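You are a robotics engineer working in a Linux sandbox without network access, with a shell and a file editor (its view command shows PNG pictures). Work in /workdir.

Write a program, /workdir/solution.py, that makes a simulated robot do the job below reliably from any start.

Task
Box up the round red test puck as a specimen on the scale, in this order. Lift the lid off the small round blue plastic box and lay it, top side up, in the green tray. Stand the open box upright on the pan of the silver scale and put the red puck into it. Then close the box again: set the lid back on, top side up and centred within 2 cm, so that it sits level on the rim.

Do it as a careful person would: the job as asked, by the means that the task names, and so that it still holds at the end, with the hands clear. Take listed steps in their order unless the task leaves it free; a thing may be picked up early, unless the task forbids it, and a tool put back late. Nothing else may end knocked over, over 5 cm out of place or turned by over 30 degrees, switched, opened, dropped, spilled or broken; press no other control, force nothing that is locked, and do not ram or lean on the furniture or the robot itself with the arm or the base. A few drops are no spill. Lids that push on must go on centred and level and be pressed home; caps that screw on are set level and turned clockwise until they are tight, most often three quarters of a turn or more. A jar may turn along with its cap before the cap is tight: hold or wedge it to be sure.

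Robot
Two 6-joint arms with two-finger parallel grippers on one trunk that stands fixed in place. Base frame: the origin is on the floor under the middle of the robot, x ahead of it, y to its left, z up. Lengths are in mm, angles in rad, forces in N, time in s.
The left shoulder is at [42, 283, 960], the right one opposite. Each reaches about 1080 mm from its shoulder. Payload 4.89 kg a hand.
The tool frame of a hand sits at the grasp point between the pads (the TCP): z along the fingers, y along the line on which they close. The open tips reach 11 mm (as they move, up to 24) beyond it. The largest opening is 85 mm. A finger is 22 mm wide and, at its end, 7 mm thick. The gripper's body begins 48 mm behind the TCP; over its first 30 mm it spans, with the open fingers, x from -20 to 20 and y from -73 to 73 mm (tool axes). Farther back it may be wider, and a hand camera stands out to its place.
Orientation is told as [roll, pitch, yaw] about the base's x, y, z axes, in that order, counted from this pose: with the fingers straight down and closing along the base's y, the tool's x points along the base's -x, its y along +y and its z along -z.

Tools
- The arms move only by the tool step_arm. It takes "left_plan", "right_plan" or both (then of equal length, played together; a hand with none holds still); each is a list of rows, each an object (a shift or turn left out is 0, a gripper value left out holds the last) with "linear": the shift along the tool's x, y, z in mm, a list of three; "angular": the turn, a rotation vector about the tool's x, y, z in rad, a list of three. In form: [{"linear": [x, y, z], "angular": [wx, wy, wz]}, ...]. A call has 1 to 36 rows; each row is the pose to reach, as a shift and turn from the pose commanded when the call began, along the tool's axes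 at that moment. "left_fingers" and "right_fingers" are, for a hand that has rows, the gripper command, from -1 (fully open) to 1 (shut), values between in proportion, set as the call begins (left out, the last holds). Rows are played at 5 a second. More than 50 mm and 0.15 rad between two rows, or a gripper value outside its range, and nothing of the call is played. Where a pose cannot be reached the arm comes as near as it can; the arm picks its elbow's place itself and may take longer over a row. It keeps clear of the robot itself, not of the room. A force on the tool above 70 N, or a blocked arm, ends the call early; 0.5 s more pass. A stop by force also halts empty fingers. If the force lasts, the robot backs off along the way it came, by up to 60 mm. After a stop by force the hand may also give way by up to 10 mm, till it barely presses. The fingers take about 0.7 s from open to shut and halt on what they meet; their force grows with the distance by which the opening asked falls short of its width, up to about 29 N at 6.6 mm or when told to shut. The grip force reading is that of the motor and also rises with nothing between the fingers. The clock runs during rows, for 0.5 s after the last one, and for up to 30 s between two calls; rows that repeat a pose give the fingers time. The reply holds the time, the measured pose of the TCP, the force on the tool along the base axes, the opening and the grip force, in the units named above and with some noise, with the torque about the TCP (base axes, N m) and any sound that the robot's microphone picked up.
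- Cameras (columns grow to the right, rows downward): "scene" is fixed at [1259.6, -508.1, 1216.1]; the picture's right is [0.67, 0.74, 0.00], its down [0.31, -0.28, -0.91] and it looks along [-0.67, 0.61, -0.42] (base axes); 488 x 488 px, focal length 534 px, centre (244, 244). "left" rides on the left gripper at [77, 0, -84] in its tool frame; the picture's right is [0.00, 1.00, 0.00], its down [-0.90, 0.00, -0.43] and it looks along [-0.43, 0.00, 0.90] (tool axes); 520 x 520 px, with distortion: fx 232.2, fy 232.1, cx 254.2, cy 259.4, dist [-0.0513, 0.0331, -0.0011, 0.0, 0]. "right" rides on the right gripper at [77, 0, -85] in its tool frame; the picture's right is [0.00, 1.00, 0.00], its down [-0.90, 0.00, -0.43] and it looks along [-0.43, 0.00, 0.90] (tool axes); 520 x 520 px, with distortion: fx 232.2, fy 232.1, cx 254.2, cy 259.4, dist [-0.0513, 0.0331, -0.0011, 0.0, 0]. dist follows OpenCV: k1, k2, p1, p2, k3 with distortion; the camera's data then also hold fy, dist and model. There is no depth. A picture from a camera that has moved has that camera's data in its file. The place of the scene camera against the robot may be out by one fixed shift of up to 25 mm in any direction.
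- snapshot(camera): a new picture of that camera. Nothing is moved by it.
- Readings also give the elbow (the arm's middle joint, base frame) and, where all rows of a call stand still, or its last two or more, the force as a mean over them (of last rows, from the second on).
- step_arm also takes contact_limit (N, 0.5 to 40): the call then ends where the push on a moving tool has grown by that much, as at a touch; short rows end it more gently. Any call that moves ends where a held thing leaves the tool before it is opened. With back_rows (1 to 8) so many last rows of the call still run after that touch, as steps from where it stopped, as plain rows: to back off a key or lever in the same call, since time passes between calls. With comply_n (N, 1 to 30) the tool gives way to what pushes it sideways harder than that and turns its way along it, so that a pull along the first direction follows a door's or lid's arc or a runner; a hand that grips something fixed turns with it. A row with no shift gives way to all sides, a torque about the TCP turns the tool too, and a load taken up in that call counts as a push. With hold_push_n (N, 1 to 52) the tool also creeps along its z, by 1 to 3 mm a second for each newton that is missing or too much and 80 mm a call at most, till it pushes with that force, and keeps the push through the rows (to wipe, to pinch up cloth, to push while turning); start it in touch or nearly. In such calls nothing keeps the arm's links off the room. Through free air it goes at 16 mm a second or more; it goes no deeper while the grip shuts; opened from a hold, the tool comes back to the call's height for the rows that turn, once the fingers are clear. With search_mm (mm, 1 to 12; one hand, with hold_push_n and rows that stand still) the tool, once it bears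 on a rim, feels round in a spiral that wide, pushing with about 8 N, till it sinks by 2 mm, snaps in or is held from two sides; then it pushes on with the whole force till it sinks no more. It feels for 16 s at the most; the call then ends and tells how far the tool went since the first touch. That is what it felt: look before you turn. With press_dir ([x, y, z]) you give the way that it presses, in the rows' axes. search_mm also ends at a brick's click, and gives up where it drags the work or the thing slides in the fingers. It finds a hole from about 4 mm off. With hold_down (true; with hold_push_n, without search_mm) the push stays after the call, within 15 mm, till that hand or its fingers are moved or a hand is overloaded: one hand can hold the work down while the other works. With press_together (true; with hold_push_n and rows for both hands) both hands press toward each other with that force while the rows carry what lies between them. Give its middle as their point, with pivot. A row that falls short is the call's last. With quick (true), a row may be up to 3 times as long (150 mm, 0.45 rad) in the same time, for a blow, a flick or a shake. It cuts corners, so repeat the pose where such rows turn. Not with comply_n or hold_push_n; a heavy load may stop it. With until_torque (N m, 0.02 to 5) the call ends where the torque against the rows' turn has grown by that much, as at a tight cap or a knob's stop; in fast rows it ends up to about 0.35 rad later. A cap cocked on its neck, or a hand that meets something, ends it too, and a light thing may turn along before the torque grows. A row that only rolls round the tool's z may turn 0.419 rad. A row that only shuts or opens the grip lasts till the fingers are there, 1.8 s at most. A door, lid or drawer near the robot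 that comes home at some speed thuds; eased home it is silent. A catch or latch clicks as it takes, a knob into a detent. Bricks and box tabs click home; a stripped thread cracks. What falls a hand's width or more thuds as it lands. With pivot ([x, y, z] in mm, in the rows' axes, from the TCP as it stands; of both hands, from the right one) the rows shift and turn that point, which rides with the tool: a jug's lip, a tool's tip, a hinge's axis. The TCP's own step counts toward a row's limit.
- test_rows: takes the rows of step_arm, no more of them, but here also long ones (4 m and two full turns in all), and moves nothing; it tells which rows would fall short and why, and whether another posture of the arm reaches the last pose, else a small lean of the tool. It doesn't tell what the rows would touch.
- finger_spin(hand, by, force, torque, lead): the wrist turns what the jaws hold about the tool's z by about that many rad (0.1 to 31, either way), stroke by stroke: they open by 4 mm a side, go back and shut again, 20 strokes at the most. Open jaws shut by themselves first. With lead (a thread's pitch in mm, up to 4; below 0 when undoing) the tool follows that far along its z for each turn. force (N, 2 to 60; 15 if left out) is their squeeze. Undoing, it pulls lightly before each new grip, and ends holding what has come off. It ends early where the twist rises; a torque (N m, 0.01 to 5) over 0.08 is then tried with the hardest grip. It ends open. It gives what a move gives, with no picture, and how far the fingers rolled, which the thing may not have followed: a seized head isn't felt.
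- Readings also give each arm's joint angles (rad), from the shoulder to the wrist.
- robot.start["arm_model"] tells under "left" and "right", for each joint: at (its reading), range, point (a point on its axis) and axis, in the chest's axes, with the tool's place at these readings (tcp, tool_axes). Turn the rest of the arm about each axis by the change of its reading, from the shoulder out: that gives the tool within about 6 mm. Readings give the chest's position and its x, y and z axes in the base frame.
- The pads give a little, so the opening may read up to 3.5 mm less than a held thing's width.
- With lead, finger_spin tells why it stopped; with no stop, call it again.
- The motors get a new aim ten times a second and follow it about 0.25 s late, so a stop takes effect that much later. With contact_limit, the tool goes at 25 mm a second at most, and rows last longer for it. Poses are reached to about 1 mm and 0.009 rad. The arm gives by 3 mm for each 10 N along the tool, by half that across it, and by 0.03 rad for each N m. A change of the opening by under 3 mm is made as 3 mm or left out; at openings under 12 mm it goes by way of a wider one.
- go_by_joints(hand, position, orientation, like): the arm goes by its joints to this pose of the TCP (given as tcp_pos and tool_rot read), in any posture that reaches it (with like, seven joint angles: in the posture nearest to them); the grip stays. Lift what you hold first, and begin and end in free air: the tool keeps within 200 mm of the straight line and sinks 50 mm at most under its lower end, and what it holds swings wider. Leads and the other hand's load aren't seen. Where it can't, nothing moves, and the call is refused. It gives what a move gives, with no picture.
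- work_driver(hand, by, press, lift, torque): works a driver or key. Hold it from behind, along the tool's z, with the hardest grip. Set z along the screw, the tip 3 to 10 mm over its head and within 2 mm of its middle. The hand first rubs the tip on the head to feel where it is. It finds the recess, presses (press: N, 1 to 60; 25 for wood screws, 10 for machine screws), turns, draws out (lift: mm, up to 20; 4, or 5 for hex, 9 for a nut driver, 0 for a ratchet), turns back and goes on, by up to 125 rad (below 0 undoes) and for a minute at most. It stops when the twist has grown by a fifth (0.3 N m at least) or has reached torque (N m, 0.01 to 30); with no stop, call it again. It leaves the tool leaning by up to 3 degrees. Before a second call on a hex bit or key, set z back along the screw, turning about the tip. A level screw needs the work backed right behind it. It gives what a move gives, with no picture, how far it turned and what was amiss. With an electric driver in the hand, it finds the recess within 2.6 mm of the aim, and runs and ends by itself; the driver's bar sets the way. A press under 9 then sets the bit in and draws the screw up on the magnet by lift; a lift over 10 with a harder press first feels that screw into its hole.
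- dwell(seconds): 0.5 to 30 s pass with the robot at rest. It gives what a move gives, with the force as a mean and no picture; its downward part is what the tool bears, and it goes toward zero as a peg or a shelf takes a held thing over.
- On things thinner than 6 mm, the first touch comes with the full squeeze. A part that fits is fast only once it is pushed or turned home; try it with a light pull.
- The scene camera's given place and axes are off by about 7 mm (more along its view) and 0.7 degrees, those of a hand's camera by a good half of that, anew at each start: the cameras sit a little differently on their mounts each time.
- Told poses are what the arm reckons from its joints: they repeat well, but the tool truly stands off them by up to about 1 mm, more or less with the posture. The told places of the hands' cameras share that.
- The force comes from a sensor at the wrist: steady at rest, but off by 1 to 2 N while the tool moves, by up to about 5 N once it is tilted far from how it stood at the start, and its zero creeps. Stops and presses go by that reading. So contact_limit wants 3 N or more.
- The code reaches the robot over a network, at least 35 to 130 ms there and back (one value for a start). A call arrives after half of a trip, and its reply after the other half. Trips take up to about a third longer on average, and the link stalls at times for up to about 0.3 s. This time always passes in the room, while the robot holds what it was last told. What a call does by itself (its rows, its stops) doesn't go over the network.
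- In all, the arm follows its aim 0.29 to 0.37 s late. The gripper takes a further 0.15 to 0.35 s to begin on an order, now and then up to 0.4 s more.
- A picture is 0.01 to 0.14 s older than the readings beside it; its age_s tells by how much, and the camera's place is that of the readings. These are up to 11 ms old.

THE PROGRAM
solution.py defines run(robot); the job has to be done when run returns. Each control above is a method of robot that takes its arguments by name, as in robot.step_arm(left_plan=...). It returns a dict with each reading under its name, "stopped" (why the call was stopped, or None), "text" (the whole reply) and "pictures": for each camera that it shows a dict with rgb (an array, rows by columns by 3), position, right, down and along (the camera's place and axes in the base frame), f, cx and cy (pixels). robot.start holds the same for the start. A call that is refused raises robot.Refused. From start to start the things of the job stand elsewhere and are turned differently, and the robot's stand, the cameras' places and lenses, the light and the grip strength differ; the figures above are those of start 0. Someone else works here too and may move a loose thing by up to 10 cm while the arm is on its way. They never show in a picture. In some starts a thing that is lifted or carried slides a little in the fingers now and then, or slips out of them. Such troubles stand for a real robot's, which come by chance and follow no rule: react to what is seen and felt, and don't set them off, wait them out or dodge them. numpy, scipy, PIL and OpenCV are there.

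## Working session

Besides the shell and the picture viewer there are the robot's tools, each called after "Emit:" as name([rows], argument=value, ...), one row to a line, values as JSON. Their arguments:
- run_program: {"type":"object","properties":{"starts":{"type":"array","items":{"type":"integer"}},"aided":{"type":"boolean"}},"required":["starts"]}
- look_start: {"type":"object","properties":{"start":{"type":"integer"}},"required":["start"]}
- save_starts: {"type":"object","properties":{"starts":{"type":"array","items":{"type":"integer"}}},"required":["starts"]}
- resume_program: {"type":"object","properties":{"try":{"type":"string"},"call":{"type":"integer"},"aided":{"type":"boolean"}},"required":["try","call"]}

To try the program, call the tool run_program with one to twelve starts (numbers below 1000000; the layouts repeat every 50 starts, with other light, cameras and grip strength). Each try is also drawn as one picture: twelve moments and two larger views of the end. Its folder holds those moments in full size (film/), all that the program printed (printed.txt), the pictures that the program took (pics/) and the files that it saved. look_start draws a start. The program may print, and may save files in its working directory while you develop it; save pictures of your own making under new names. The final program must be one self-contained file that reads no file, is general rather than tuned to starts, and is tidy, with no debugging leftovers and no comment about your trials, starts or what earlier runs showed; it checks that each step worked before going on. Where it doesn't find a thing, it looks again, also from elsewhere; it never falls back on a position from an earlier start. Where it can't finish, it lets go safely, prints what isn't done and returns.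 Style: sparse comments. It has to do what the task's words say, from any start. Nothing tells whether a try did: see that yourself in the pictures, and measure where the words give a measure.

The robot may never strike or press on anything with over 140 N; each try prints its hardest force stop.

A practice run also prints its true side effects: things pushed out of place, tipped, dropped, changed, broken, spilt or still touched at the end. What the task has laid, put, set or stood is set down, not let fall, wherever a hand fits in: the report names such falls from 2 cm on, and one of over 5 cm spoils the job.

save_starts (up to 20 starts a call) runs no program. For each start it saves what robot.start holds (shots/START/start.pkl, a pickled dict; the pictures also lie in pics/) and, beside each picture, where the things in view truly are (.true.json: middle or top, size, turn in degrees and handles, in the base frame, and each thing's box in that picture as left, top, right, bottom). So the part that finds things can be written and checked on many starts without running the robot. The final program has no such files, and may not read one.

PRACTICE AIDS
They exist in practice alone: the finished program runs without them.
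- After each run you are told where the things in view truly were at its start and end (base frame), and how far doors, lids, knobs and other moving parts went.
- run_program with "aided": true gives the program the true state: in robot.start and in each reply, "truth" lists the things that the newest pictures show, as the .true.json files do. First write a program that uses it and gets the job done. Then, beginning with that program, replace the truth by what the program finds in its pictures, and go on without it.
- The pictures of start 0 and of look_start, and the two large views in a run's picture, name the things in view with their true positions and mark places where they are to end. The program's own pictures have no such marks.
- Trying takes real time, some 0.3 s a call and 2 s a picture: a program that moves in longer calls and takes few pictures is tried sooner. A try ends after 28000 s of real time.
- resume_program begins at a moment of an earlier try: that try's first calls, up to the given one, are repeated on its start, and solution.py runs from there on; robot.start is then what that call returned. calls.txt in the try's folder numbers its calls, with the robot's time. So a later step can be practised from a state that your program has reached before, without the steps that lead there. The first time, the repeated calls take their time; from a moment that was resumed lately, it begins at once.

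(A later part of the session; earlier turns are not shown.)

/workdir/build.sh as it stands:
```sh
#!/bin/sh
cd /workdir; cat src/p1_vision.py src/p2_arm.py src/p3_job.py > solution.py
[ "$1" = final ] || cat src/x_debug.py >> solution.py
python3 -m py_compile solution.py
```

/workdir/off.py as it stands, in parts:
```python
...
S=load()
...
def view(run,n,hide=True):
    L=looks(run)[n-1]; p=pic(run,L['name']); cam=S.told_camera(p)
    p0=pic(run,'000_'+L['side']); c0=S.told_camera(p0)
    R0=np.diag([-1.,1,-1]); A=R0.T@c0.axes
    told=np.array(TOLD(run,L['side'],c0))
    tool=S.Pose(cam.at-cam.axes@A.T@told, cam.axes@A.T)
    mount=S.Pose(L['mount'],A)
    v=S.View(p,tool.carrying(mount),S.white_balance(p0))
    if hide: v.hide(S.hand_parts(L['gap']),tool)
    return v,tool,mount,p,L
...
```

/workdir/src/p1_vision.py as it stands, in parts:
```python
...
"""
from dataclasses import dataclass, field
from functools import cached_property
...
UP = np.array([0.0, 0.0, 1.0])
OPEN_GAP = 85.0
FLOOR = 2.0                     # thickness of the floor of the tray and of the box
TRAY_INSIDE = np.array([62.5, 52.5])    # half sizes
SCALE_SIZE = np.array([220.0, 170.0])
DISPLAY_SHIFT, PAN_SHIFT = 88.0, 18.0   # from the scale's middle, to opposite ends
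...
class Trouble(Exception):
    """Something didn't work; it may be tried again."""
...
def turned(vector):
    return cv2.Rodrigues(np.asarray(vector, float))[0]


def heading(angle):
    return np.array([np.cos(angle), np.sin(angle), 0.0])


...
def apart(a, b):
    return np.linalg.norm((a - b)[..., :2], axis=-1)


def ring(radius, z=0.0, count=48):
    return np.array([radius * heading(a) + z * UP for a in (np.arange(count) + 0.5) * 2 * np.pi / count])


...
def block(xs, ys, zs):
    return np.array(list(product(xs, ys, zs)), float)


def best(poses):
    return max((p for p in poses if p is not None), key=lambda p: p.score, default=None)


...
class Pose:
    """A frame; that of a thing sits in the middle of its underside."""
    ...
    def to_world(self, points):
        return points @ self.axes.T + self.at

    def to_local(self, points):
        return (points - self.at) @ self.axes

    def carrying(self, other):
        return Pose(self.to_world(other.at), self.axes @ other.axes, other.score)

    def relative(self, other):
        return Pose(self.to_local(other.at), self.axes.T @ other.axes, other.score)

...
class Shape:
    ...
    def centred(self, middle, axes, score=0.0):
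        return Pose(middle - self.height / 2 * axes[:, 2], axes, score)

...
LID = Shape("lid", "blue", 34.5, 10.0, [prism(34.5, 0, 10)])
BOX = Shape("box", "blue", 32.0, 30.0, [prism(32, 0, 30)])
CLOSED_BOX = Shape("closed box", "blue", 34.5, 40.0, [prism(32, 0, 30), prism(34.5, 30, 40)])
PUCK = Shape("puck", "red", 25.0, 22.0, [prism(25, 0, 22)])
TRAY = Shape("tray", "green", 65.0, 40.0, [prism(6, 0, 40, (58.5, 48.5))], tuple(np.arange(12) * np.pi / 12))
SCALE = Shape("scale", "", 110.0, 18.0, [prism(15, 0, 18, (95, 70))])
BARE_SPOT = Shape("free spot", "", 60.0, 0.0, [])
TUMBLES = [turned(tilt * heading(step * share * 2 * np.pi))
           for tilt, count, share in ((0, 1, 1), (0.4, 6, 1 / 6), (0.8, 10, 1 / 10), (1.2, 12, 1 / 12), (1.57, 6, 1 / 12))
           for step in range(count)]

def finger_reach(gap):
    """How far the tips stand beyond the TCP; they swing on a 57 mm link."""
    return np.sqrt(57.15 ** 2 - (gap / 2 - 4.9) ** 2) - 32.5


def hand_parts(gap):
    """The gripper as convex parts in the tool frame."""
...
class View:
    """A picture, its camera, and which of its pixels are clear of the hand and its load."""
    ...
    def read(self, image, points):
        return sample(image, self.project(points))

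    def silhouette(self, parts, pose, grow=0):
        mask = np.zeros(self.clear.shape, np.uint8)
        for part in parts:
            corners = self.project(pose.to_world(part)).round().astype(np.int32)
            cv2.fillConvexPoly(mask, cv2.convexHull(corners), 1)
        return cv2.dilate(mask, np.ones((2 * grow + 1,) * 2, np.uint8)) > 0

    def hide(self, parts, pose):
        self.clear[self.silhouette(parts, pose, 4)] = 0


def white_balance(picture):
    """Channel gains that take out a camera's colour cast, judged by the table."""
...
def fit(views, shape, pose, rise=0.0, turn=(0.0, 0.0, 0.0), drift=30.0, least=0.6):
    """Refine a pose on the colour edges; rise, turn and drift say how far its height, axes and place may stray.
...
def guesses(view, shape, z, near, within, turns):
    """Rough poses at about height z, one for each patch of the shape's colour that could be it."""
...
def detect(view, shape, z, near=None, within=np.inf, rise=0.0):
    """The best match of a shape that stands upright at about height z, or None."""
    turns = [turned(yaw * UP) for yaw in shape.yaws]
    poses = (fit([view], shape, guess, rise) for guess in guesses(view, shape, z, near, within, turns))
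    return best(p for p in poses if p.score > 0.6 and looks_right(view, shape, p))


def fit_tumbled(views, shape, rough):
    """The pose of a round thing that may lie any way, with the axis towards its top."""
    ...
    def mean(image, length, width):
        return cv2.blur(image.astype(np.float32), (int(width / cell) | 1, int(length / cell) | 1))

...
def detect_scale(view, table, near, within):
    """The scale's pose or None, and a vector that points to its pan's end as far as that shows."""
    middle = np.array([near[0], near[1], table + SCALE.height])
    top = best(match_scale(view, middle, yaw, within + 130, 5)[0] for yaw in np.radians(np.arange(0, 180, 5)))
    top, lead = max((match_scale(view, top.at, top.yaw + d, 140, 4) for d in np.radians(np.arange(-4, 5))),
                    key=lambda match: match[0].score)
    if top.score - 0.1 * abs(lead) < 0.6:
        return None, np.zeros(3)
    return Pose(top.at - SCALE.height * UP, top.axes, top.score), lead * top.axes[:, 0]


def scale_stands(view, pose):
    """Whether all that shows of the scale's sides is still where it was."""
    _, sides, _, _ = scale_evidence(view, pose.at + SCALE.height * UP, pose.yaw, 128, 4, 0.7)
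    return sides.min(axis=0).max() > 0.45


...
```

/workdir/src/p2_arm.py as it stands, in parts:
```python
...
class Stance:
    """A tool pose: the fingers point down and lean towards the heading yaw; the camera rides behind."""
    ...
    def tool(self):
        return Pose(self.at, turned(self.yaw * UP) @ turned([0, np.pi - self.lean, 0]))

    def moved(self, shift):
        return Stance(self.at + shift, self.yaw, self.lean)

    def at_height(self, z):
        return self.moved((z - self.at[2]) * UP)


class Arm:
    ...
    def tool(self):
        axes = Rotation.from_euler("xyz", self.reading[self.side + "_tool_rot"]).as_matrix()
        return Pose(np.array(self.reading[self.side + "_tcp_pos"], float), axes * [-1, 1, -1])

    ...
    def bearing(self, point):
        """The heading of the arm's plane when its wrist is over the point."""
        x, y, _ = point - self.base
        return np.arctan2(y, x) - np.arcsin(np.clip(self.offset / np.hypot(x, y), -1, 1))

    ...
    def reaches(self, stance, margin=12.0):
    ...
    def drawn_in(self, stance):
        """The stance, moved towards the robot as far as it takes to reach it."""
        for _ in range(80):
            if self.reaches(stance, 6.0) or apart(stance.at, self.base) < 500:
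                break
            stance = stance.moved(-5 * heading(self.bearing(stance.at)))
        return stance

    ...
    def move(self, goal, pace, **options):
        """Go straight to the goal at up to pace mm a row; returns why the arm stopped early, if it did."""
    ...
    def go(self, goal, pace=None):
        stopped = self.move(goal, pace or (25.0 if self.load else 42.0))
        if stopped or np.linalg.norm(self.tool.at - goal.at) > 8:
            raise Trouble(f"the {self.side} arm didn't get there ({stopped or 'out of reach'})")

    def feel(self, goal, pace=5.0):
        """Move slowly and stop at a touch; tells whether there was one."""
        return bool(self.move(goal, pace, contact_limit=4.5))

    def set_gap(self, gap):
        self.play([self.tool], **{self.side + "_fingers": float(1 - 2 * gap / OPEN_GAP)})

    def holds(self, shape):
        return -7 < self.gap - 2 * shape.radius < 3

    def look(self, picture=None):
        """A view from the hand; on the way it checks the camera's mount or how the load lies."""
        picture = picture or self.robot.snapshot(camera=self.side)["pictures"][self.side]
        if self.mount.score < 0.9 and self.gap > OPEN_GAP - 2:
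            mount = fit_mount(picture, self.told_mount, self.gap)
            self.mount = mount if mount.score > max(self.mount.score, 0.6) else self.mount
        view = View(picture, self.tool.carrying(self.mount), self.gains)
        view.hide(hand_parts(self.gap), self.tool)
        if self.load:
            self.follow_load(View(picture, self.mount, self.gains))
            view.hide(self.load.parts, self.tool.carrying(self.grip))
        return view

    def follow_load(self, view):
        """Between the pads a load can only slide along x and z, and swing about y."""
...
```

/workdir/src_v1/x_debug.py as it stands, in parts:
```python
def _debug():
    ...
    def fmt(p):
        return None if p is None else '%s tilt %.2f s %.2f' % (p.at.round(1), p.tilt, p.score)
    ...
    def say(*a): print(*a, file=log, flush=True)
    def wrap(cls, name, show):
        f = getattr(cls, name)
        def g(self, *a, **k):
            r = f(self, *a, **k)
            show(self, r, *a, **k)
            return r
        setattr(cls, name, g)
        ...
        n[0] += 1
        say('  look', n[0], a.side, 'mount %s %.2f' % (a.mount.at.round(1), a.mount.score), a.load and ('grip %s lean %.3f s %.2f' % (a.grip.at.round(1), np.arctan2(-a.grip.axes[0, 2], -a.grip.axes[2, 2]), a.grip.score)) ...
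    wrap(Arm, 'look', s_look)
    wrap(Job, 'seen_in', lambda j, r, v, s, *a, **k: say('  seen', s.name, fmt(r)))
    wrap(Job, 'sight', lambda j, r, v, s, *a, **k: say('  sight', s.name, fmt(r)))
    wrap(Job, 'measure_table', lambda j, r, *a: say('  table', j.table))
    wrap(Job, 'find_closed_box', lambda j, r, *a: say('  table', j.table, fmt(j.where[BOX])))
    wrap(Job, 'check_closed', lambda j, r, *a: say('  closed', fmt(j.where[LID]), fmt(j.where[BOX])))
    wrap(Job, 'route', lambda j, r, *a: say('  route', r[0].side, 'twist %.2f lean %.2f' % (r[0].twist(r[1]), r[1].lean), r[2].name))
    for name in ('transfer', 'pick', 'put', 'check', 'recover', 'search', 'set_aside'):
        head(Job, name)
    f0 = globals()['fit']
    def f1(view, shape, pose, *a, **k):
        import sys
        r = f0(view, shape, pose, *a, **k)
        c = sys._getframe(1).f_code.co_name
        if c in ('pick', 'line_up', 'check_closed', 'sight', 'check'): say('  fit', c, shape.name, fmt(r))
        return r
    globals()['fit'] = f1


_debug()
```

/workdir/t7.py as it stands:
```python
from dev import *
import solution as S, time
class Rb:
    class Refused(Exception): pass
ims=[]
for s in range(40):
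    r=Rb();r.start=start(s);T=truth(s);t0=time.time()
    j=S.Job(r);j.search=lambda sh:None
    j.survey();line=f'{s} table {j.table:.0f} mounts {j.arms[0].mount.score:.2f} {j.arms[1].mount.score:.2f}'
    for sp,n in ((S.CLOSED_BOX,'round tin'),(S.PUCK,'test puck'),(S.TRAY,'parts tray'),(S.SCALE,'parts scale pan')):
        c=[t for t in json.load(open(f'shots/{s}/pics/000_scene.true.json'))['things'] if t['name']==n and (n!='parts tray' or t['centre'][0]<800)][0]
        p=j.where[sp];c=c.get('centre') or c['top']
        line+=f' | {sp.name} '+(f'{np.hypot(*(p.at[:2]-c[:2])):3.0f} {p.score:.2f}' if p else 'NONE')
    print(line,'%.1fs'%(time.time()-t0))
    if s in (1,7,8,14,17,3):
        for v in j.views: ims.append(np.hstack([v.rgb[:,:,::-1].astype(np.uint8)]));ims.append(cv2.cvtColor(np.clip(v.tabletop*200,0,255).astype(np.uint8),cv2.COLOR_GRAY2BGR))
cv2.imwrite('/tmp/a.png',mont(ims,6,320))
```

```bash
cd /workdir; cat > src/p3_job.py <<'EOF'


# ---------------------------------------------------------------- grasps

@dataclass(eq=False)
class Site:
    """Where a thing is put: over a marker, its underside at the height rest, the fingertips no lower than rim."""
    name: str
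    marker: Shape
    rest: float
    rim: float
    tolerance: float


IN_TRAY = Site("in the tray", TRAY, FLOOR, FLOOR, 32.0)
ON_PAN = Site("on the pan", SCALE, SCALE.height, SCALE.height, 32.0)
IN_BOX = Site("in the box", BOX, FLOOR, BOX.height, 8.0)
ON_BOX = Site("on the box", BOX, BOX.height, 0.0, 7.0)
ON_TABLE = Site("on the table", BARE_SPOT, 0.0, 0.0, 40.0)
STEPS = [(LID, IN_TRAY), (BOX, ON_PAN), (PUCK, IN_BOX), (LID, ON_BOX)]
LOOSE = (LID, BOX, PUCK)

CARRY_HEIGHT = 58.0     # of a load's underside over the table; the others are the TCP's
CLEAR_HEIGHT, CLOSE_HEIGHT, LOOK_HEIGHT, SEARCH_HEIGHT = 85.0, 130.0, 190.0, 290.0
TRAY_GAP = 78.0
SHALLOW_GRIP = 11.0     # the fingers don't fit into the box beside the puck, so they take it by its top
LEAN_RANGE = (-0.85, 0.55)
ROUNDS = 24


def askew(pose):
    return pose.tilt > 0.08


def grip_depth(shape, site, lean):
    """How far below an upright thing's top the middle of a fingertip goes."""
    return (SHALLOW_GRIP if site is IN_BOX else min(shape.height - 1.8, 22.0)) - 11 * abs(np.sin(lean))


def leans(shape, pose, site):
    """The leans of the hand that leave the pads enough hold on the thing, least first."""
    steps = sorted(np.arange(*np.round(np.divide(LEAN_RANGE, 0.07))) * 0.07, key=abs)
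    return [lean for lean in steps if askew(pose) or grip_depth(shape, site, lean) > 5.5]


def grasp_stance(shape, pose, site, yaw, lean):
    """The stance that takes the thing by its round side."""
    if askew(pose):
        hold = shape.middle(pose)
        beyond = min(hold[2] - shape.lowest(pose) - 2 - 11 * abs(np.sin(lean)), 7.0)
    else:
        beyond = grip_depth(shape, site, lean) / 2
        hold = pose.at + (shape.height - beyond) * UP
    stance = Stance(hold, yaw, lean)
    return stance.moved((beyond / np.cos(lean) - finger_reach(2 * shape.radius)) * stance.tool.axes[:, 2])


def righting_lean(grip):
    return np.arctan2(-grip.axes[0, 2], -grip.axes[2, 2])


def release_stance(shape, grip, site, point, yaw, extra=0.0):
    """The stance that sets a load down at the point, as near upright as the hand can lean."""
    stance = Stance(point, yaw, np.clip(righting_lean(grip) + extra, *LEAN_RANGE))
    load = stance.tool.carrying(grip)
    tips = stance.tool.to_world(hand_parts(2 * shape.radius)[0])[:, 2].min()
    lowest = min(shape.lowest(load), tips + site.rest - site.rim)
    return stance.moved(point - at_height(shape.middle(load), lowest))


def hand_points(gap):
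    """Points on the outside of the fingers, and of the body and the camera, in the tool frame."""
    fingers = [(x, gap / 2 + np.interp(up, (0, 10, 42), (8, 12, 26)), finger_reach(gap) - up)
               for x, up in product((-11, 11), np.arange(0, 42, 4))]
    body = np.vstack([block((-25, 0, 25), (gap / 2 + 40,), (-50, -78)), block((-40,), (20,), (-90,)),
                      block((60, 105), (28,), (-72,))])
    return [np.vstack([part, np.multiply(part, [1, -1, 1])]) for part in (fingers, body)]


# ---------------------------------------------------------------- the job

def scene_view(pictures):
    return View(pictures["scene"], gains=white_balance(pictures["scene"]))


class Job:
    def __init__(self, robot):
        self.robot = robot
        self.arms = [Arm(robot, "left"), Arm(robot, "right")]
        self.working = None
        self.table = None
        self.where = {}
        self.pan_side = np.zeros(3)
        self.unsure = set()         # things that may have fallen or tipped
        self.failed_grasps = []
        self.views = []
        self.spot_arms = self.arms
        self.lid_was_laid = self.puck_inside = False

    # -- looking

    def look(self, arm, picture=None):
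        self.views = self.views[:2] + self.views[2:][-5:] + [arm.look(picture)]
        return self.views[-1]

    def engage(self, arm):
        """Give this arm the table; the other one waits by its shoulder."""
        if self.working is not arm:
            self.park(next(other for other in self.arms if other is not arm))
            self.working = arm

    def park(self, arm):
        self.rise(arm, LOOK_HEIGHT)
        spot = arm.base + [400, 0, 110]
        if np.linalg.norm(arm.tool.at - spot) > 30:
            arm.go(Stance(spot, arm.bearing(spot)))

    def rise(self, arm, height=CLEAR_HEIGHT):
        """Straight up till the fingers are over all low things, then on as the reach allows."""
        for z in (CLEAR_HEIGHT, height):
            if self.table is not None and arm.tool.at[2] < self.table + z - 10:
                arm.go(arm.drawn_in(arm.stance.at_height(self.table + z)))

    def overlook(self, arm, point, height=LOOK_HEIGHT, twist=0.0):
        """A view of the point from well above."""
        self.engage(arm)
        self.rise(arm, CLOSE_HEIGHT if apart(arm.tool.at, point) > 150 else CLEAR_HEIGHT)
        stance = Stance(point, arm.bearing(point) + twist).at_height(self.table + height)
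        if apart(arm.drawn_in(stance).at, point) > 80 and not arm.load and not twist:
            stance.lean = 0.3
        arm.go(arm.drawn_in(stance))
        return self.look(arm)

    def search_views(self, near=None):
        """Ever more views: from over the last known place, from the fixed camera, from all round."""
        if near is not None:
            yield self.overlook(self.nearest_arm(near), near, SEARCH_HEIGHT, 0.8)
        yield scene_view(self.robot.snapshot(camera="scene")["pictures"])
        for arm in self.arms:
            self.engage(arm)
            self.rise(arm, LOOK_HEIGHT)
            z = arm.tool.at[2] if self.table is None else self.table + SEARCH_HEIGHT
            for inward, distance in ((0, 480), (0.8, 480), (0.7, 760), (0.35, 760), (0, 760)):
                spot = arm.base + distance * heading(-np.sign(arm.base[1]) * inward)
                arm.go(arm.drawn_in(Stance(spot, arm.bearing(spot)).at_height(z)))
                yield self.look(arm)

    def survey(self):
        """Find the table's height and the things, first in the pictures of the start."""
        pictures = self.robot.start["pictures"]
        views = [self.look(arm, pictures[arm.side]) for arm in self.arms] + [scene_view(pictures)]
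        if not self.measure_table(views) and not any(self.measure_table([view]) for view in self.search_views()):
            raise Trouble("nothing of the job is in sight")
        for shape in (CLOSED_BOX, TRAY, SCALE, PUCK):
            poses = [self.seen_in(view, shape) for view in views]
            for pose in filter(None, poses[:2]):
                pose.score += 0.2       # the hands' cameras are the more exact
            self.where[shape] = best(poses) or self.search(shape)

    def measure_table(self, views):
        """The things' sizes in the pictures tell how far away they are."""
        starts = self.arms[0].base[2] - np.array([80, 160, 240, 320])
        poses = [best(detect(view, shape, z, rise=80) for z in starts)
                 for view, shape in product(views, (CLOSED_BOX, TRAY, PUCK))]
        heights = [p.at[2] for p in poses if p and p.score > 0.7]
        self.table = float(np.median(heights)) if heights else None
        return bool(heights)

    def find_closed_box(self, arm):
        """A close view of the closed box fixes the table's height."""
        self.inspect(arm, CLOSED_BOX)
        box = self.where[CLOSED_BOX]
        arm.go(arm.drawn_in(Stance(box.at + 105 * UP, arm.bearing(box.at))))
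        box = detect(self.look(arm), CLOSED_BOX, box.at[2], box.at, 230, rise=12)
        if box is None or box.score < 0.7 or arm.mount.score == 0 or apart(box.at, arm.tool.at) > 120:
            raise Trouble("no good close view of the closed box")
        del self.where[CLOSED_BOX]
        self.table = box.at[2]
        for pose in self.where.values():
            pose.at[2] = self.table
        self.where.update({BOX: box, LID: Pose(box.at + BOX.height * UP)})

    def seen_in(self, view, shape, near=None, within=230.0):
        """The shape's pose in this view, upright on one of the known levels, or None."""
        if shape is SCALE:
            pose, side = detect_scale(view, self.table, *((near, within) if near is not None else ((700, 0), 600)))
            self.pan_side += side
            return pose
        if shape not in LOOSE:
            return detect(view, shape, self.table, near, within, rise=12)
        rises = [0, SCALE.height] + [BOX.height, SCALE.height + BOX.height] * (shape is LID)
        poses = filter(None, (detect(view, shape, self.table + rise, near, within) for rise in rises))
        pose = max(poses, key=lambda p: p.score + 0.15 * self.rests(shape, p), default=None)
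        return fit([view], shape, self.resting(shape, pose.at)) if pose and self.rests(shape, pose) else pose

    def without_twin(self, view, shape):
        """The view with the box hidden when the lid is sought, and the other way round."""
        twin = {LID: BOX, BOX: LID}.get(shape)
        return view.without(twin.parts, self.where[twin]) if twin else view

    def glimpse(self, view, shape, near=None, within=230.0):
        """Like seen_in, but a thing that lies any other way is told too, roughly and with a score of 0."""
        pose = self.seen_in(view, shape, near, within)
        if pose or shape not in LOOSE or self.lid_closed():
            return pose
        pose = best(guesses(self.without_twin(view, shape), shape, self.table + 12, near, within, TUMBLES))
        return Pose(pose.at, pose.axes) if pose and pose.score > 0.9 else None

    def search(self, shape):
        last = self.where.get(shape)
        for view in self.search_views(last and last.at):
            pose = self.glimpse(self.without_twin(view, shape), shape)
            if pose:
                return pose
        raise Trouble(f"the {shape.name} is nowhere to be seen")

    def inspect(self, arm, shape):
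        """Look at a thing from above and note where it is; search for it if it has gone."""
        for twist in (0.0, 0.0, -0.7, 0.7):
            expected = self.where[shape].at
            pose = self.glimpse(self.overlook(arm, expected, twist=twist), shape, expected)
            self.where[shape] = pose or self.search(shape)
            if pose and apart(pose.at, expected) < 70:
                if shape in LOOSE and (shape in self.unsure or pose.score < 0.7 or not self.rests(shape, pose)):
                    self.examine(arm, shape)
                return
        raise Trouble(f"no good view of the {shape.name}")

    def examine(self, arm, shape):
        """Three close views tell how a thing lies that may have fallen."""
        self.unsure.add(shape)
        rough = self.where[shape]
        views = [self.overlook(arm, rough.at, CLOSE_HEIGHT, twist) for twist in (-1.2, 1.2, 0.0)]
        pose = fit_tumbled(views, shape, rough)
        level = fit(views, shape, self.resting(shape, shape.middle(pose)))
        if level.score > max(pose.score - 0.05, 0.6) and pose.tilt < 1:
            self.unsure.remove(shape)
            pose = level
        elif pose.score < 0.55 or shape.lowest(pose) < self.table - 5:
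            raise Trouble(f"can't make out how the {shape.name} lies")
        self.where[shape] = pose if askew(pose) else shape.centred(shape.middle(pose), np.eye(3))

    # -- where things are

    def lid_closed(self):
        return CLOSED_BOX in self.where

    def in_tray(self, point):
        return TRAY in self.where and (np.abs(self.where[TRAY].to_local(point)[:2]) < TRAY_INSIDE).all()

    def resting(self, shape, point):
        """The pose in which the shape would stand, on the table or a known thing, at this point."""
        box, scale = self.where.get(BOX), self.where.get(SCALE)
        if shape is LID and box and apart(point, box.at) < BOX.radius:
            return Pose(at_height(point, box.at[2] + BOX.height))
        if scale and (np.abs(scale.to_local(point)[:2]) < SCALE_SIZE / 2).all():
            return Pose(at_height(point, self.table + SCALE.height))
        return Pose(at_height(point, self.table + FLOOR * self.in_tray(point)))

    def rests(self, shape, pose):
        return abs(self.resting(shape, pose.at).at[2] - pose.at[2]) < 4 and not askew(pose)

    def centre(self, site):
        """The middle of the site, at the height of a thing's underside there."""
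        marker = self.where[site.marker]
        along = marker.axes[:, 0]
        point = marker.at + (site is ON_PAN) * PAN_SHIFT * np.clip(self.pan_side @ along, -1, 1) * along
        return at_height(point, (point[2] if site.marker is BOX else self.table) + site.rest)

    def placed(self, shape, site):
        pose, centre = self.where[shape], self.centre(site)
        return apart(pose.at, centre) < site.tolerance and abs(pose.at[2] - centre[2]) < 5 and not askew(pose)

    def steps_left(self):
        if not self.lid_was_laid:
            return STEPS
        done = [True, self.placed(BOX, ON_PAN) and BOX not in self.unsure, self.puck_inside,
                self.placed(LID, ON_BOX) and LID not in self.unsure]
        if apart(self.where[LID].at, self.where[BOX].at) < BOX.radius + LID.radius - 5 and not all(done[:3]):
            done[0] = done[3] = False
        return [step for step, finished in zip(STEPS, done) if not finished]

    # -- planning

    def nearest_arm(self, point):
        return min(self.arms, key=lambda arm: apart(arm.base, point) - 150 * (arm is self.working))

    def aim(self, site):
        """Where the underside of the thing is to go; a far pan is used on its near side."""
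        point = self.centre(site)
        if site is ON_PAN:
            arm = min(self.arms, key=lambda a: apart(a.base, point))
            over = Stance(at_height(point, self.table + 110), arm.bearing(point))
            point -= heading(over.yaw) * min(apart(arm.drawn_in(over).at, point), 20.0)
        return point

    def opening(self, shape, point):
        return min(TRAY_GAP if self.in_tray(point) else OPEN_GAP, 2 * shape.radius + 22)

    def clearance(self, stance, shape):
        """How far the hand stays from the table and the known things; height, being surer, counts fivefold."""
        points = np.vstack(hand_points(self.opening(shape, stance.at)) + hand_points(2 * shape.radius))
        points = stance.tool.to_world(points)
        gaps = [5 * (points[:, 2] - self.table)]
        for other in {*LOOSE, TRAY, SCALE} - {shape}:
            local = self.where[other].to_local(points)
            if other is TRAY:
                beside = (np.abs(local[:, :2]) - TRAY_INSIDE).max(axis=1)
                beside = -beside if self.in_tray(stance.at) else beside - 3
            elif other is SCALE:
                beside = (np.abs(local[:, :2]) - SCALE_SIZE / 2).max(axis=1)
            else:
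                beside = apart(local, 0) - other.radius
            gaps.append(np.maximum(beside, 5 * (local[:, 2] - other.height)))
        return np.min(gaps)

    def crowding(self, stance, shape):
        """A cost for coming near known things, and for the parts of the hand that aren't seen to be in free space."""
        cost = 0.5 * max(8 - self.clearance(stance, shape), 0)
        for part, weight in zip(hand_points(self.opening(shape, stance.at)), (2.0, 8.0)):
            points = stance.tool.to_world(part)
            free = self.views[-1].read(self.views[-1].tabletop, points) > 0.3
            for view in self.views[:-1]:
                free |= (view.read(view.tabletop, points) > 0.3) & (points[:, 2] > self.table + 55)
            cost += weight * np.mean(~free)
        return cost

    def carry_stance(self, stance, shape, grip):
        """The stance over this one that keeps the load clear of all low things."""
        return stance.moved(max(self.table + CARRY_HEIGHT - shape.lowest(stance.tool.carrying(grip)), 14.0) * UP)

    @staticmethod
    def yaws(arm, point):
        return arm.bearing(point) + np.radians(np.arange(-160, 161, 8))

    @staticmethod
    def peek(hover, site):
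        """The stance from which the camera sees the site past the load."""
        return hover.moved(heading(hover.yaw) * (0.0 if site is ON_PAN else 45.0))

    def best_grasp(self, arm, shape, site, lean):
        pose = self.where[shape]
        yaws = self.yaws(arm, pose.at)
        if askew(pose):     # the pads must close along its level diameter
            yaws = np.arctan2(pose.axes[1, 2], pose.axes[0, 2]) + np.array([0, np.pi])
        options = []
        for yaw in yaws:
            grasp = grasp_stance(shape, pose, site, yaw, lean)
            if arm.reaches(grasp) and arm.reaches(grasp.moved(CARRY_HEIGHT * UP), 8.0):
                cost = self.crowding(grasp, shape) + 0.5 * abs(arm.twist(grasp))
                cost += sum(3.0 for failed in self.failed_grasps if apart(failed.at, grasp.at) < 15
                            and abs(np.sin(failed.yaw - yaw)) < 0.5 and abs(failed.lean - lean) < 0.2)
                upset = abs(righting_lean(grasp.tool.relative(pose)))
                options.append((cost + (4 * abs(lean) + 6 * upset if askew(pose) else 14 * upset), grasp))
        return min(options, key=lambda o: o[0], default=None)

    def best_release(self, arm, shape, site, grip, twist, extra=0.0):
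        point, options = self.aim(site), []
        for yaw in self.yaws(arm, point):
            release = release_stance(shape, grip, site, point, yaw, extra)
            hover = self.carry_stance(release, shape, grip)
            if arm.reaches(release) and arm.reaches(hover, 8.0):
                cost = 0.5 * abs(arm.twist(release) - twist) + 0.3 * abs(arm.twist(release))
                cost += 1.0 * (not arm.reaches(self.peek(hover, site), 6.0)) + 3.0 * (not arm.reaches(hover, 18.0))
                if site in (IN_TRAY, ON_TABLE):
                    cost += self.crowding(release, shape)
                options.append((cost, release, extra))
        return min(options, key=lambda o: o[0], default=None)

    def plan(self, shape, site, arms):
        """The arm and grasp that bring the thing to the site with the least lean and crowding, or None."""
        pose, plans = self.where[shape], []
        for arm in arms:
            for lean in leans(shape, pose, site):
                if not askew(pose) and any(cost < 14 * abs(lean) for cost, _, _ in plans):
                    break
                cost, grasp = self.best_grasp(arm, shape, site, lean) or (0.0, None)
                put = grasp and ((0.0,) if site is ON_TABLE else
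                                 self.best_release(arm, shape, site, grasp.tool.relative(pose), arm.twist(grasp)))
                if put:
                    plans.append((cost + put[0] + 1.5 * (arm is not self.working), arm, grasp))
        return min(plans, key=lambda p: p[0])[1:] if plans else None

    def route(self, shape, site, arms):
        """A direct plan or one by way of the table: to right the thing, or to pass it to the other arm."""
        for stop in [site] * (not askew(self.where[shape])) + [ON_TABLE]:
            plan = self.plan(shape, stop, arms)
            if plan:
                return (*plan, stop)
        raise Trouble(f"the {shape.name} is out of reach")

    def bare_spot(self, views, wish, arms, shape):
        """The place nearest the wish that these arms reach and that is seen to be bare table."""
        ticks = np.arange(-400, 401, 20)
        spots = block(ticks, ticks, (0,)) + at_height(wish, self.table)
        disc = np.vstack([ring(r, 0, 16) for r in (10, 30, 48, BARE_SPOT.radius)])
        bare = np.zeros((len(spots), len(disc)), bool)
        for view in views:
            bare |= view.read(view.tabletop, spots[:, None] + disc) > 0.55
        spots = spots[bare.mean(axis=1) > 0.95]
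        for other in {*LOOSE, TRAY, SCALE} - {shape}:
            spots = spots[apart(spots, self.where[other].at) > other.radius + 85]
        for spot in spots[np.argsort(apart(spots, wish))]:
            if all(arm.reaches(Stance(spot + 110 * UP, arm.bearing(spot))) for arm in arms):
                return Pose(spot)
        return None

    # -- handling

    def pick(self, arm, shape, grasp):
        above, expected = grasp.moved(CARRY_HEIGHT * UP), self.where[shape]
        if abs(arm.twist(grasp) - arm.twist(arm.stance)) > 0.7:      # turn while still high up
            arm.go(arm.drawn_in(above.at_height(arm.tool.at[2])))
        arm.go(above)
        view = self.look(arm)
        pose = fit([view], shape, expected)
        if pose.score < 0.55 or apart(pose.at, expected.at) > 15:
            self.where[shape] = self.seen_in(view, shape, expected.at) or expected
            raise Trouble(f"the {shape.name} isn't where it was")
        self.where[shape], grasp = pose, grasp.moved(pose.at - expected.at)
        if self.opening(shape, grasp.at) < OPEN_GAP:
            arm.set_gap(self.opening(shape, grasp.at))
        self.unsure.add(shape)
        self.failed_grasps.append(grasp)
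        arm.go(grasp.at_height(max(self.table + TRAY.height + 32, grasp.at[2] + 14)))
        if arm.feel(grasp) and arm.tool.at[2] > grasp.at[2] + (7 if askew(pose) else 2):
            raise Trouble(f"the fingers met something on the way to the {shape.name}")
        seen = fit([self.look(arm)], shape, pose)
        if seen.score < 0.45 or apart(seen.at, pose.at) > 5:
            raise Trouble(f"the {shape.name} isn't between the fingers")
        arm.set_gap(0)
        if not arm.holds(shape):
            raise Trouble(f"the fingers didn't get the {shape.name}")
        arm.load, arm.grip = shape, arm.tool.relative(seen)
        arm.grip.at[1] = 0
        self.failed_grasps.pop()
        arm.go(arm.drawn_in(self.carry_stance(arm.stance, shape, arm.grip)), 12.0)
        self.look(arm)

    def sight(self, view, site, arm):
        """The pose of a site's marker in a view that the load partly blocks, or None."""
        marker, last = site.marker, self.where[site.marker]
        if site is ON_TABLE:
            return self.bare_spot([view], last.at, self.spot_arms, arm.load)
        if site is ON_PAN:
            return last if scale_stands(view, last) else self.seen_in(view, SCALE, last.at)
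        pose = fit([view], marker, last, least=0.4)
        return pose if pose.score > 0.7 else self.seen_in(view, marker, last.at)

    def line_up(self, arm, site):
        """Carry the load over the site as it is now seen; returns the stance that puts it down there."""
        shape, marker = arm.load, site.marker
        for _ in range(5):
            puts = (self.best_release(arm, shape, site, arm.grip, arm.twist(arm.stance), extra)
                    for extra in (0.0, 0.05, -0.05, 0.1, -0.1))
            put = next(filter(None, puts), None)
            if put is None:
                raise Trouble(f"this grip doesn't get the {shape.name} {site.name}")
            (_, release, extra), expected = put, self.where[marker]
            arm.go(arm.drawn_in(self.peek(self.carry_stance(release, shape, arm.grip), site)))
            pose = self.sight(self.look(arm), site, arm)
            if pose is None:
                high = self.overlook(arm, expected.at)
                pose = self.sight(high, site, arm) if site is ON_TABLE else self.seen_in(high, marker, expected.at)
                if pose is None:
                    self.unsure |= {marker} & {BOX}
                    raise Trouble(f"the {marker.name} isn't where it was")
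                self.where[marker] = pose
                continue
            self.where[marker] = pose
            if marker is BOX and not self.placed(BOX, ON_PAN):
                raise Trouble("the box has left the pan")
            if apart(pose.at, expected.at) > 25 or abs(np.sin(pose.yaw - expected.yaw)) > 0.1:
                continue
            if site is not ON_PAN:
                release = release_stance(shape, arm.grip, site, self.aim(site), release.yaw, extra)
                arm.go(self.carry_stance(release, shape, arm.grip))
                view = self.look(arm)
                again = pose if site is ON_TABLE else fit([view], marker, pose, least=0.2)
                if again is not pose and (again.score < 0.4 or apart(again.at, pose.at) > 5):
                    continue
            return release_stance(shape, arm.grip, site, self.aim(site), release.yaw, extra)
        raise Trouble(f"can't line the {shape.name} up {site.name}")

    def put(self, arm, site):
        shape, release = arm.load, self.line_up(arm, site)
        arm.go(self.carry_stance(release, shape, arm.grip), 10.0)
        touched = arm.feel(release.moved(5 * UP)) or arm.feel(release.moved(-6 * UP), 1.5)
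        if arm.tool.at[2] > release.at[2] + 6 or not (touched or site is ON_TABLE):
            raise Trouble(f"the {shape.name} didn't come down {site.name} as it should")
        if arm.tool.carrying(arm.grip).tilt < 0.2:
            self.unsure.discard(shape)
        self.let_go(arm)
        self.where[shape] = Pose(self.aim(site))

    def let_go(self, arm):
        shape, arm.load = arm.load, None
        self.where[shape] = arm.tool.carrying(arm.grip)
        arm.set_gap(self.opening(shape, self.where[shape].at))
        arm.go(arm.drawn_in(arm.stance.moved(45 * UP)), 12.0)
        if arm.gap < OPEN_GAP - 2:
            arm.set_gap(OPEN_GAP)

    def set_aside(self, arm, wish, arms):
        self.spot_arms = arms
        spot = self.bare_spot(self.views, wish, arms, arm.load)
        if spot is None:
            raise Trouble("no free spot on the table")
        self.where[BARE_SPOT] = spot
        self.put(arm, ON_TABLE)

    def drag(self, arm, shape, goal):
        """Slide a thing that the fingers can't get round, with their shut tips on top of it."""
        middle = shape.middle(self.where[shape])
        tips = Stance(at_height(middle, self.table + finger_reach(0)), arm.bearing(middle))
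        arm.go(tips.moved(CLEAR_HEIGHT * UP))
        arm.set_gap(0)
        self.unsure.add(shape)
        if arm.feel(tips, 3.0):
            arm.move(arm.stance.moved((goal - middle) * [1, 1, 0]), 3.0, hold_push_n=3.0)
        self.where[shape] = self.resting(shape, arm.tool.at)
        self.clear_hand(arm)

    # -- checking

    def check(self, arm, shape, site):
        """See from above what has become of the thing that was just put down."""
        if site is IN_BOX:
            self.puck_in_box(arm)
        elif site is ON_BOX:
            self.check_closed(arm)
        elif site is not ON_TABLE:
            self.inspect(arm, shape)
            marker = self.seen_in(self.views[-1], site.marker, self.where[site.marker].at)
            if marker:
                self.where[site.marker] = marker
            else:
                self.inspect(arm, site.marker)
            self.lid_was_laid |= site is IN_TRAY and self.placed(LID, IN_TRAY)
            if self.puck_inside and shape is BOX:
                self.puck_in_box(arm)

    def puck_in_box(self, arm):
        """It is in if its red fills the box and hides none of the rim."""
        self.inspect(arm, BOX)
        box, view = self.where[BOX], self.views[-1]
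        top, rim = (view.read(view.masks["red"], box.to_world(points)).mean()
                    for points in (ring(15, FLOOR + PUCK.height), ring(BOX.radius, BOX.height)))
        self.puck_inside = top > 0.7 and rim < 0.06
        if self.puck_inside:
            self.where[PUCK] = Pose(self.centre(IN_BOX))
        return self.puck_inside

    def check_closed(self, arm):
        """From a slant both the lid and the wall of the box under it show."""
        point, stance = self.where[BOX].at, arm.stance
        arm.go(arm.drawn_in(Stance(point + 125 * UP - 55 * heading(stance.yaw), stance.yaw, stance.lean)))
        view = self.look(arm)
        lid = self.seen_in(view, LID, point)
        if lid is None:
            self.inspect(arm, LID)
            return
        self.where[LID] = lid
        view = view.without(LID.parts, lid)
        box = fit([view], BOX, self.where[BOX], least=0.25)
        if box.score > 0.5:
            self.where[BOX] = box
        elif not self.placed(LID, ON_BOX):
            self.where[BOX] = self.seen_in(view, BOX, point) or self.where[BOX]

    # -- the steps

    def transfer(self, shape, site):
        if site in (IN_TRAY, ON_PAN):
            self.inspect(self.nearest_arm(self.where[site.marker].at), site.marker)
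        if self.lid_closed():
            self.find_closed_box(self.nearest_arm(self.where[CLOSED_BOX].at))
        start, box = self.where[shape].at, self.where[BOX].at
        if site is IN_BOX and apart(start, box) < 120 and self.puck_in_box(self.nearest_arm(box)):
            return
        arm = self.nearest_arm(start) if shape in self.unsure else self.route(shape, site, self.arms)[0]
        self.inspect(arm, shape)
        choice, grasp, stop = self.route(shape, site, self.arms)
        if choice is not arm:
            arm = choice
            self.inspect(arm, shape)
            _, grasp, stop = self.route(shape, site, [arm])
        pose, tray = self.where[shape], self.where[TRAY].at
        if self.in_tray(grasp.at) and apart(grasp.at, tray) > 10 and self.clearance(grasp, shape) < -2:
            self.drag(arm, shape, tray)
            return
        self.pick(arm, shape, grasp)
        if askew(pose):
            self.set_aside(arm, pose.at, [arm])
        elif stop is ON_TABLE:
            self.set_aside(arm, (pose.at + self.aim(site)) / 2, self.arms)
        else:
            self.put(arm, stop)
        self.check(arm, shape, stop)

    def clear_hand(self, arm):
        if 45 < arm.gap < TRAY_GAP - 2:
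            arm.set_gap(TRAY_GAP)
        self.rise(arm)
        if arm.gap < OPEN_GAP - 2:
            arm.set_gap(OPEN_GAP)

    def recover(self):
        """Get both hands empty, open and clear; a load is set down, not dropped."""
        for arm in self.arms:
            if arm.load:
                arm.reading = self.robot.dwell(seconds=0.5)
            if arm.load and arm.holds(arm.load):
                try:
                    self.rise(arm)
                    self.set_aside(arm, arm.tool.at, [arm])
                except Trouble:
                    if arm.load and arm.holds(arm.load):
                        arm.feel(arm.stance.at_height(self.table + 15))
                        self.let_go(arm)
            if arm.load:
                self.where[arm.load], arm.load = Pose(at_height(arm.tool.at, self.table)), None
            self.clear_hand(arm)

    def work(self):
        self.survey()
        for _ in range(ROUNDS):
            if not self.steps_left():
                break
            try:
                self.recover()
                self.transfer(*self.steps_left()[0])
            except (Trouble, self.robot.Refused) as trouble:
                print(f"Trying again: {trouble}.")


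def run(robot):
    job = Job(robot)
    try:
        job.work()
    except (Trouble, robot.Refused) as trouble:
        print(f"Giving up: {trouble}.")
    try:
        job.recover()
        for arm in job.arms:
            job.park(arm)
    except (Trouble, robot.Refused) as trouble:
        print(f"The hands may not be clear: {trouble}.")
    left = [f"{shape.name} {site.name}" for shape, site in job.steps_left()]
    print("Not done: " + ", ".join(left) + "." if left else "Done: the puck is boxed up on the scale.")
EOF
python3 - <<'EOF'
import re
p='/workdir/src/p1_vision.py'; s=open(p).read()
s=s.replace('''def ring(radius''','''def at_height(point, z):
    return np.array([point[0], point[1], z])


def ring(radius''',1)
s=s.replace('''    def hide(self, parts, pose):
        self.clear[self.silhouette(parts, pose, 4)] = 0
''','''    def without(self, parts, pose):
        view = copy(self)
        view.clear = np.where(self.silhouette(parts, pose, 4), np.float32(0), self.clear)
        return view
''')
s=s.replace('from dataclasses import','from copy import copy\nfrom dataclasses import')
s=s.replace("middle = np.array([near[0], near[1], table + SCALE.height])","middle = at_height(near, table + SCALE.height)")
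s=s.replace('''TUMBLES = [turned(tilt * heading(step * share * 2 * np.pi))
           for tilt, count, share in ((0, 1, 1), (0.4, 6, 1 / 6), (0.8, 10, 1 / 10), (1.2, 12, 1 / 12), (1.57, 6, 1 / 12))
           for step in range(count)]''','''TUMBLES = [turned(tilt * heading(angle)) for tilt, count in ((0, 1), (0.4, 6), (0.8, 10), (1.2, 12), (1.57, 11))
           for angle in np.arange(count) * 2 * np.pi / count]''')
open(p,'w').write(s)
p='/workdir/src/p2_arm.py'; s=open(p).read()
s=s.replace('''        view = View(picture, self.tool.carrying(self.mount), self.gains)
        view.hide(hand_parts(self.gap), self.tool)
        if self.load:
            self.follow_load(View(picture, self.mount, self.gains))
            view.hide(self.load.parts, self.tool.carrying(self.grip))
        return view
''','''        view = View(picture, self.tool.carrying(self.mount), self.gains).without(hand_parts(self.gap), self.tool)
        if self.load:
            self.follow_load(View(picture, self.mount, self.gains))
            view = view.without(self.load.parts, self.tool.carrying(self.grip))
        return view
''')
s=s.replace("return self.moved((z - self.at[2]) * UP)","return Stance(at_height(self.at, z), self.yaw, self.lean)")
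open(p,'w').write(s)
p='/workdir/off.py'; s=open(p).read()
s=s.replace("if hide: v.hide(S.hand_parts(L['gap']),tool)","if hide: v=v.without(S.hand_parts(L['gap']),tool)")
open(p,'w').write(s)
EOF
grep -n "hide(" src/*.py; ./build.sh final; python3 -c "import solution"; awk 'length>120' solution.py
```

```text
(no output)
```

```bash
cd /workdir; wc -l src/*.py solution.py; grep -n "def at_height\|def without\|^TUMBLES\|^from copy" src/p1_vision.py; tail -5 src/p3_job.py; python3 -c "import solution; print('ok')"
```

```text
   477 src/p1_vision.py
   137 src/p2_arm.py
   650 src/p3_job.py
    20 src/x_cal.py
    56 src/x_debug.py
  1264 solution.py
  2604 total
5:from copy import copy
46:def at_height(point, z):
125:TUMBLES = [turned(tilt * heading(angle)) for tilt, count in ((0, 1), (0.4, 6), (0.8, 10), (1.2, 12), (1.57, 11))
207:    def without(self, parts, pose):
            job.park(arm)
    except (Trouble, robot.Refused) as trouble:
        print(f"The hands may not be clear: {trouble}.")
    left = [f"{shape.name} {site.name}" for shape, site in job.steps_left()]
    print("Not done: " + ", ".join(left) + "." if left else "Done: the puck is boxed up on the scale.")
ok
```

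```bash
cd /workdir; python3 - <<'EOF'
p='src/x_debug.py'; s=open(p).read()
s=s.replace("for name in ('transfer', 'pick', 'put', 'check', 'recover', 'search', 'set_aside'):","""wrap(Job, 'examine', lambda j, r, a, s: say('  examined', s.name, fmt(j.where[s]), 'axis', j.where[s].axes[:, 2].round(2), 'unsure' * (s in j.unsure)))
    wrap(Job, 'puck_in_box', lambda j, r, *a: say('  puck inside', r))
    wrap(Job, 'glimpse', lambda j, r, v, s, *a: r is not None and r.score == 0 and say('  glimpsed', s.name, fmt(r)))
    for name in ('transfer', 'pick', 'put', 'check', 'search', 'set_aside', 'drag', 'examine'):""")
s=s.replace("r[2].name))","r[2].name, 'clear %.1f' % j.clearance(r[1], a[0]), 'pan', j.pan_side.round(1)))")
s=s.replace("('pick', 'line_up', 'check_closed', 'sight', 'check')","('pick', 'line_up', 'check_closed', 'sight', 'check', 'examine')")
s=s.replace("    globals()['fit'] = f1","""    globals()['fit'] = f1
    t0 = globals()['fit_tumbled']
    def t1(views, shape, rough):
        r = t0(views, shape, rough); say('  tumbled', shape.name, fmt(r), r.axes[:, 2].round(2)); return r
    globals()['fit_tumbled'] = t1
    globals()['_say'] = say""")
open(p,'w').write(s)
p='t7.py'; s=open(p).read()
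s=s.replace("line+=f' | {sp.name} '+(f'{np.hypot(*(p.at[:2]-c[:2])):3.0f} {p.score:.2f}' if p else 'NONE')","at=p and (j.centre(S.ON_PAN) if sp is S.SCALE else p.at)\n        line+=f' | {sp.name} '+(f'{np.hypot(*(at[:2]-c[:2])):3.0f} {p.score:.2f}' if p else 'NONE')")
open(p,'w').write(s)
EOF
./build.sh final; time python3 t7.py
```

```text
0 table 763 mounts 1.00 0.93 | closed box   3 1.20 | puck   6 1.20 | tray   5 1.20 | scale   4 1.08 4.3s
1 table 761 mounts 0.98 0.73 | closed box   5 1.16 | puck   2 1.19 | tray   1 1.03 | scale   6 1.01 4.2s
2 table 759 mounts 0.93 0.93 | closed box   3 1.20 | puck   7 1.16 | tray   4 1.18 | scale   6 1.09 4.7s
3 table 760 mounts 1.00 1.00 | closed box   0 1.20 | puck   3 1.20 | tray   3 1.13 | scale   3 1.01 4.5s
4 table 763 mounts 0.90 0.78 | closed box  19 0.98 | puck  17 0.99 | tray   3 1.19 | scale  16 0.96 3.9s
5 table 762 mounts 0.70 0.73 | closed box  18 1.00 | puck   4 1.18 | tray   2 1.20 | scale   2 1.10 3.6s
6 table 761 mounts 0.87 0.83 | closed box   1 1.20 | puck   1 1.17 | tray   2 1.11 | scale  12 1.07 3.2s
7 table 759 mounts 0.97 0.87 | closed box   0 1.20 | puck   5 1.13 | tray  12 1.16 | scale   2 1.07 4.4s
8 table 759 mounts 0.82 0.87 | closed box   2 1.20 | puck  10 1.19 | tray   5 1.20 | scale   3 0.95 4.1s
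9 table 765 mounts 1.00 0.83 | closed box   2 1.20 | puck   5 1.13 | tray   1 1.13 | scale   9 0.99 4.0s
10 table 760 mounts 1.00 0.87 | closed box   1 1.17 | puck   4 1.16 | tray   3 1.00 | scale   2 1.05 4.4s
11 table 757 mounts 0.85 0.88 | closed box  16 0.99 | puck  29 0.97 | tray   2 1.19 | scale   9 1.17 4.6s
12 table 763 mounts 1.00 1.00 | closed box   2 1.20 | puck   2 1.20 | tray   3 1.16 | scale   6 0.98 4.6s
13 table 746 mounts 0.82 0.97 | closed box   1 1.20 | puck  13 1.18 | tray  10 1.07 | scale   4 1.02 3.4s
14 table 757 mounts 0.98 0.95 | closed box   2 1.20 | puck   9 1.19 | tray   1 1.20 | scale   6 1.13 4.6s
15 table 758 mounts 0.78 0.87 | closed box   2 1.17 | puck   3 1.17 | tray   3 1.04 | scale   5 1.01 4.1s
16 table 762 mounts 0.78 1.00 | closed box   3 1.18 | puck   5 1.20 | tray   1 1.19 | scale   6 1.04 3.2s
17 table 761 mounts 0.93 1.00 | closed box   4 1.20 | puck   2 1.19 | tray   5 1.19 | scale   6 0.98 3.7s
18 table 762 mounts 0.85 0.80 | closed box   4 1.20 | puck   1 1.11 | tray   5 1.20 | scale   1 1.03 4.8s
19 table 756 mounts 0.98 0.83 | closed box   0 1.20 | puck   6 1.20 | tray   5 1.20 | scale   4 1.07 3.9s
20 table 757 mounts 0.80 0.83 | closed box   1 1.20 | puck   2 1.20 | tray   7 1.09 | scale   3 1.01 4.0s
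21 table 759 mounts 0.82 0.80 | closed box   9 1.00 | puck   4 1.19 | tray   6 1.20 | scale   1 1.05 4.4s
22 table 760 mounts 1.00 0.98 | closed box   2 1.20 | puck  17 0.77 | tray   5 1.19 | scale   4 1.07 3.8s
23 table 761 mounts 1.00 0.83 | closed box   2 1.20 | puck   2 1.12 | tray  28 0.92 | scale   4 1.04 3.0s
24 table 761 mounts 1.00 0.92 | closed box   3 1.20 | puck   1 1.18 | tray   2 1.19 | scale  12 1.04 4.3s
25 table 771 mounts 0.82 0.82 | closed box  29 1.00 | puck  13 1.19 | tray  38 1.00 | scale   9 0.91 4.1s
26 table 762 mounts 1.00 0.75 | closed box   2 1.13 | puck   2 1.20 | tray  13 1.16 | scale   1 1.01 3.4s
27 table 759 mounts 0.72 1.00 | closed box   2 1.20 | puck   3 1.13 | tray   8 1.17 | scale   6 1.02 4.6s
28 table 757 mounts 0.93 0.87 | closed box   2 1.20 | puck  14 1.00 | tray   1 1.20 | scale   2 1.11 3.9s
29 table 754 mounts 0.97 0.98 | closed box   3 1.20 | puck   5 1.08 | tray   3 1.20 | scale   3 1.02 3.2s
30 table 763 mounts 0.93 1.00 | closed box   3 1.20 | puck   3 1.17 | tray  12 1.15 | scale  48 0.93 3.8s
31 table 758 mounts 0.98 0.97 | closed box   2 1.20 | puck   3 1.00 | tray   9 1.18 | scale   3 1.06 3.8s
32 table 759 mounts 1.00 0.92 | closed box   5 1.20 | puck   3 1.15 | tray  11 1.01 | scale   5 1.08 4.5s
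33 table 757 mounts 0.85 0.67 | closed box   2 0.99 | puck   3 1.19 | tray   7 1.20 | scale   8 1.12 3.4s
34 table 758 mounts 1.00 0.72 | closed box   5 1.00 | puck   9 1.15 | tray   2 1.20 | scale   4 1.09 3.9s
35 table 763 mounts 1.00 1.00 | closed box   1 1.20 | puck   1 1.16 | tray   1 1.20 | scale   6 0.99 4.0s
36 table 761 mounts 0.87 0.85 | closed box   3 0.89 | puck   2 1.19 | tray   1 1.05 | scale   5 1.06 4.1s
37 table 760 mounts 1.00 0.70 | closed box   2 1.15 | puck   3 1.20 | tray   4 1.19 | scale  11 1.05 3.8s
38 table 764 mounts 0.95 0.82 | closed box   0 1.19 | puck   2 1.20 | tray   0 1.08 | scale   4 1.02 3.7s
39 table 753 mounts 0.65 0.88 | closed box   1 1.20 | puck  10 1.20 | tray  17 0.98 | scale   3 1.04 4.1s
real	2m40.965s
user	2m41.124s
sys	0m2.860s
```

```bash
cd /workdir; ./build.sh; cp -r src src_v2
```

```text
(no output)
```

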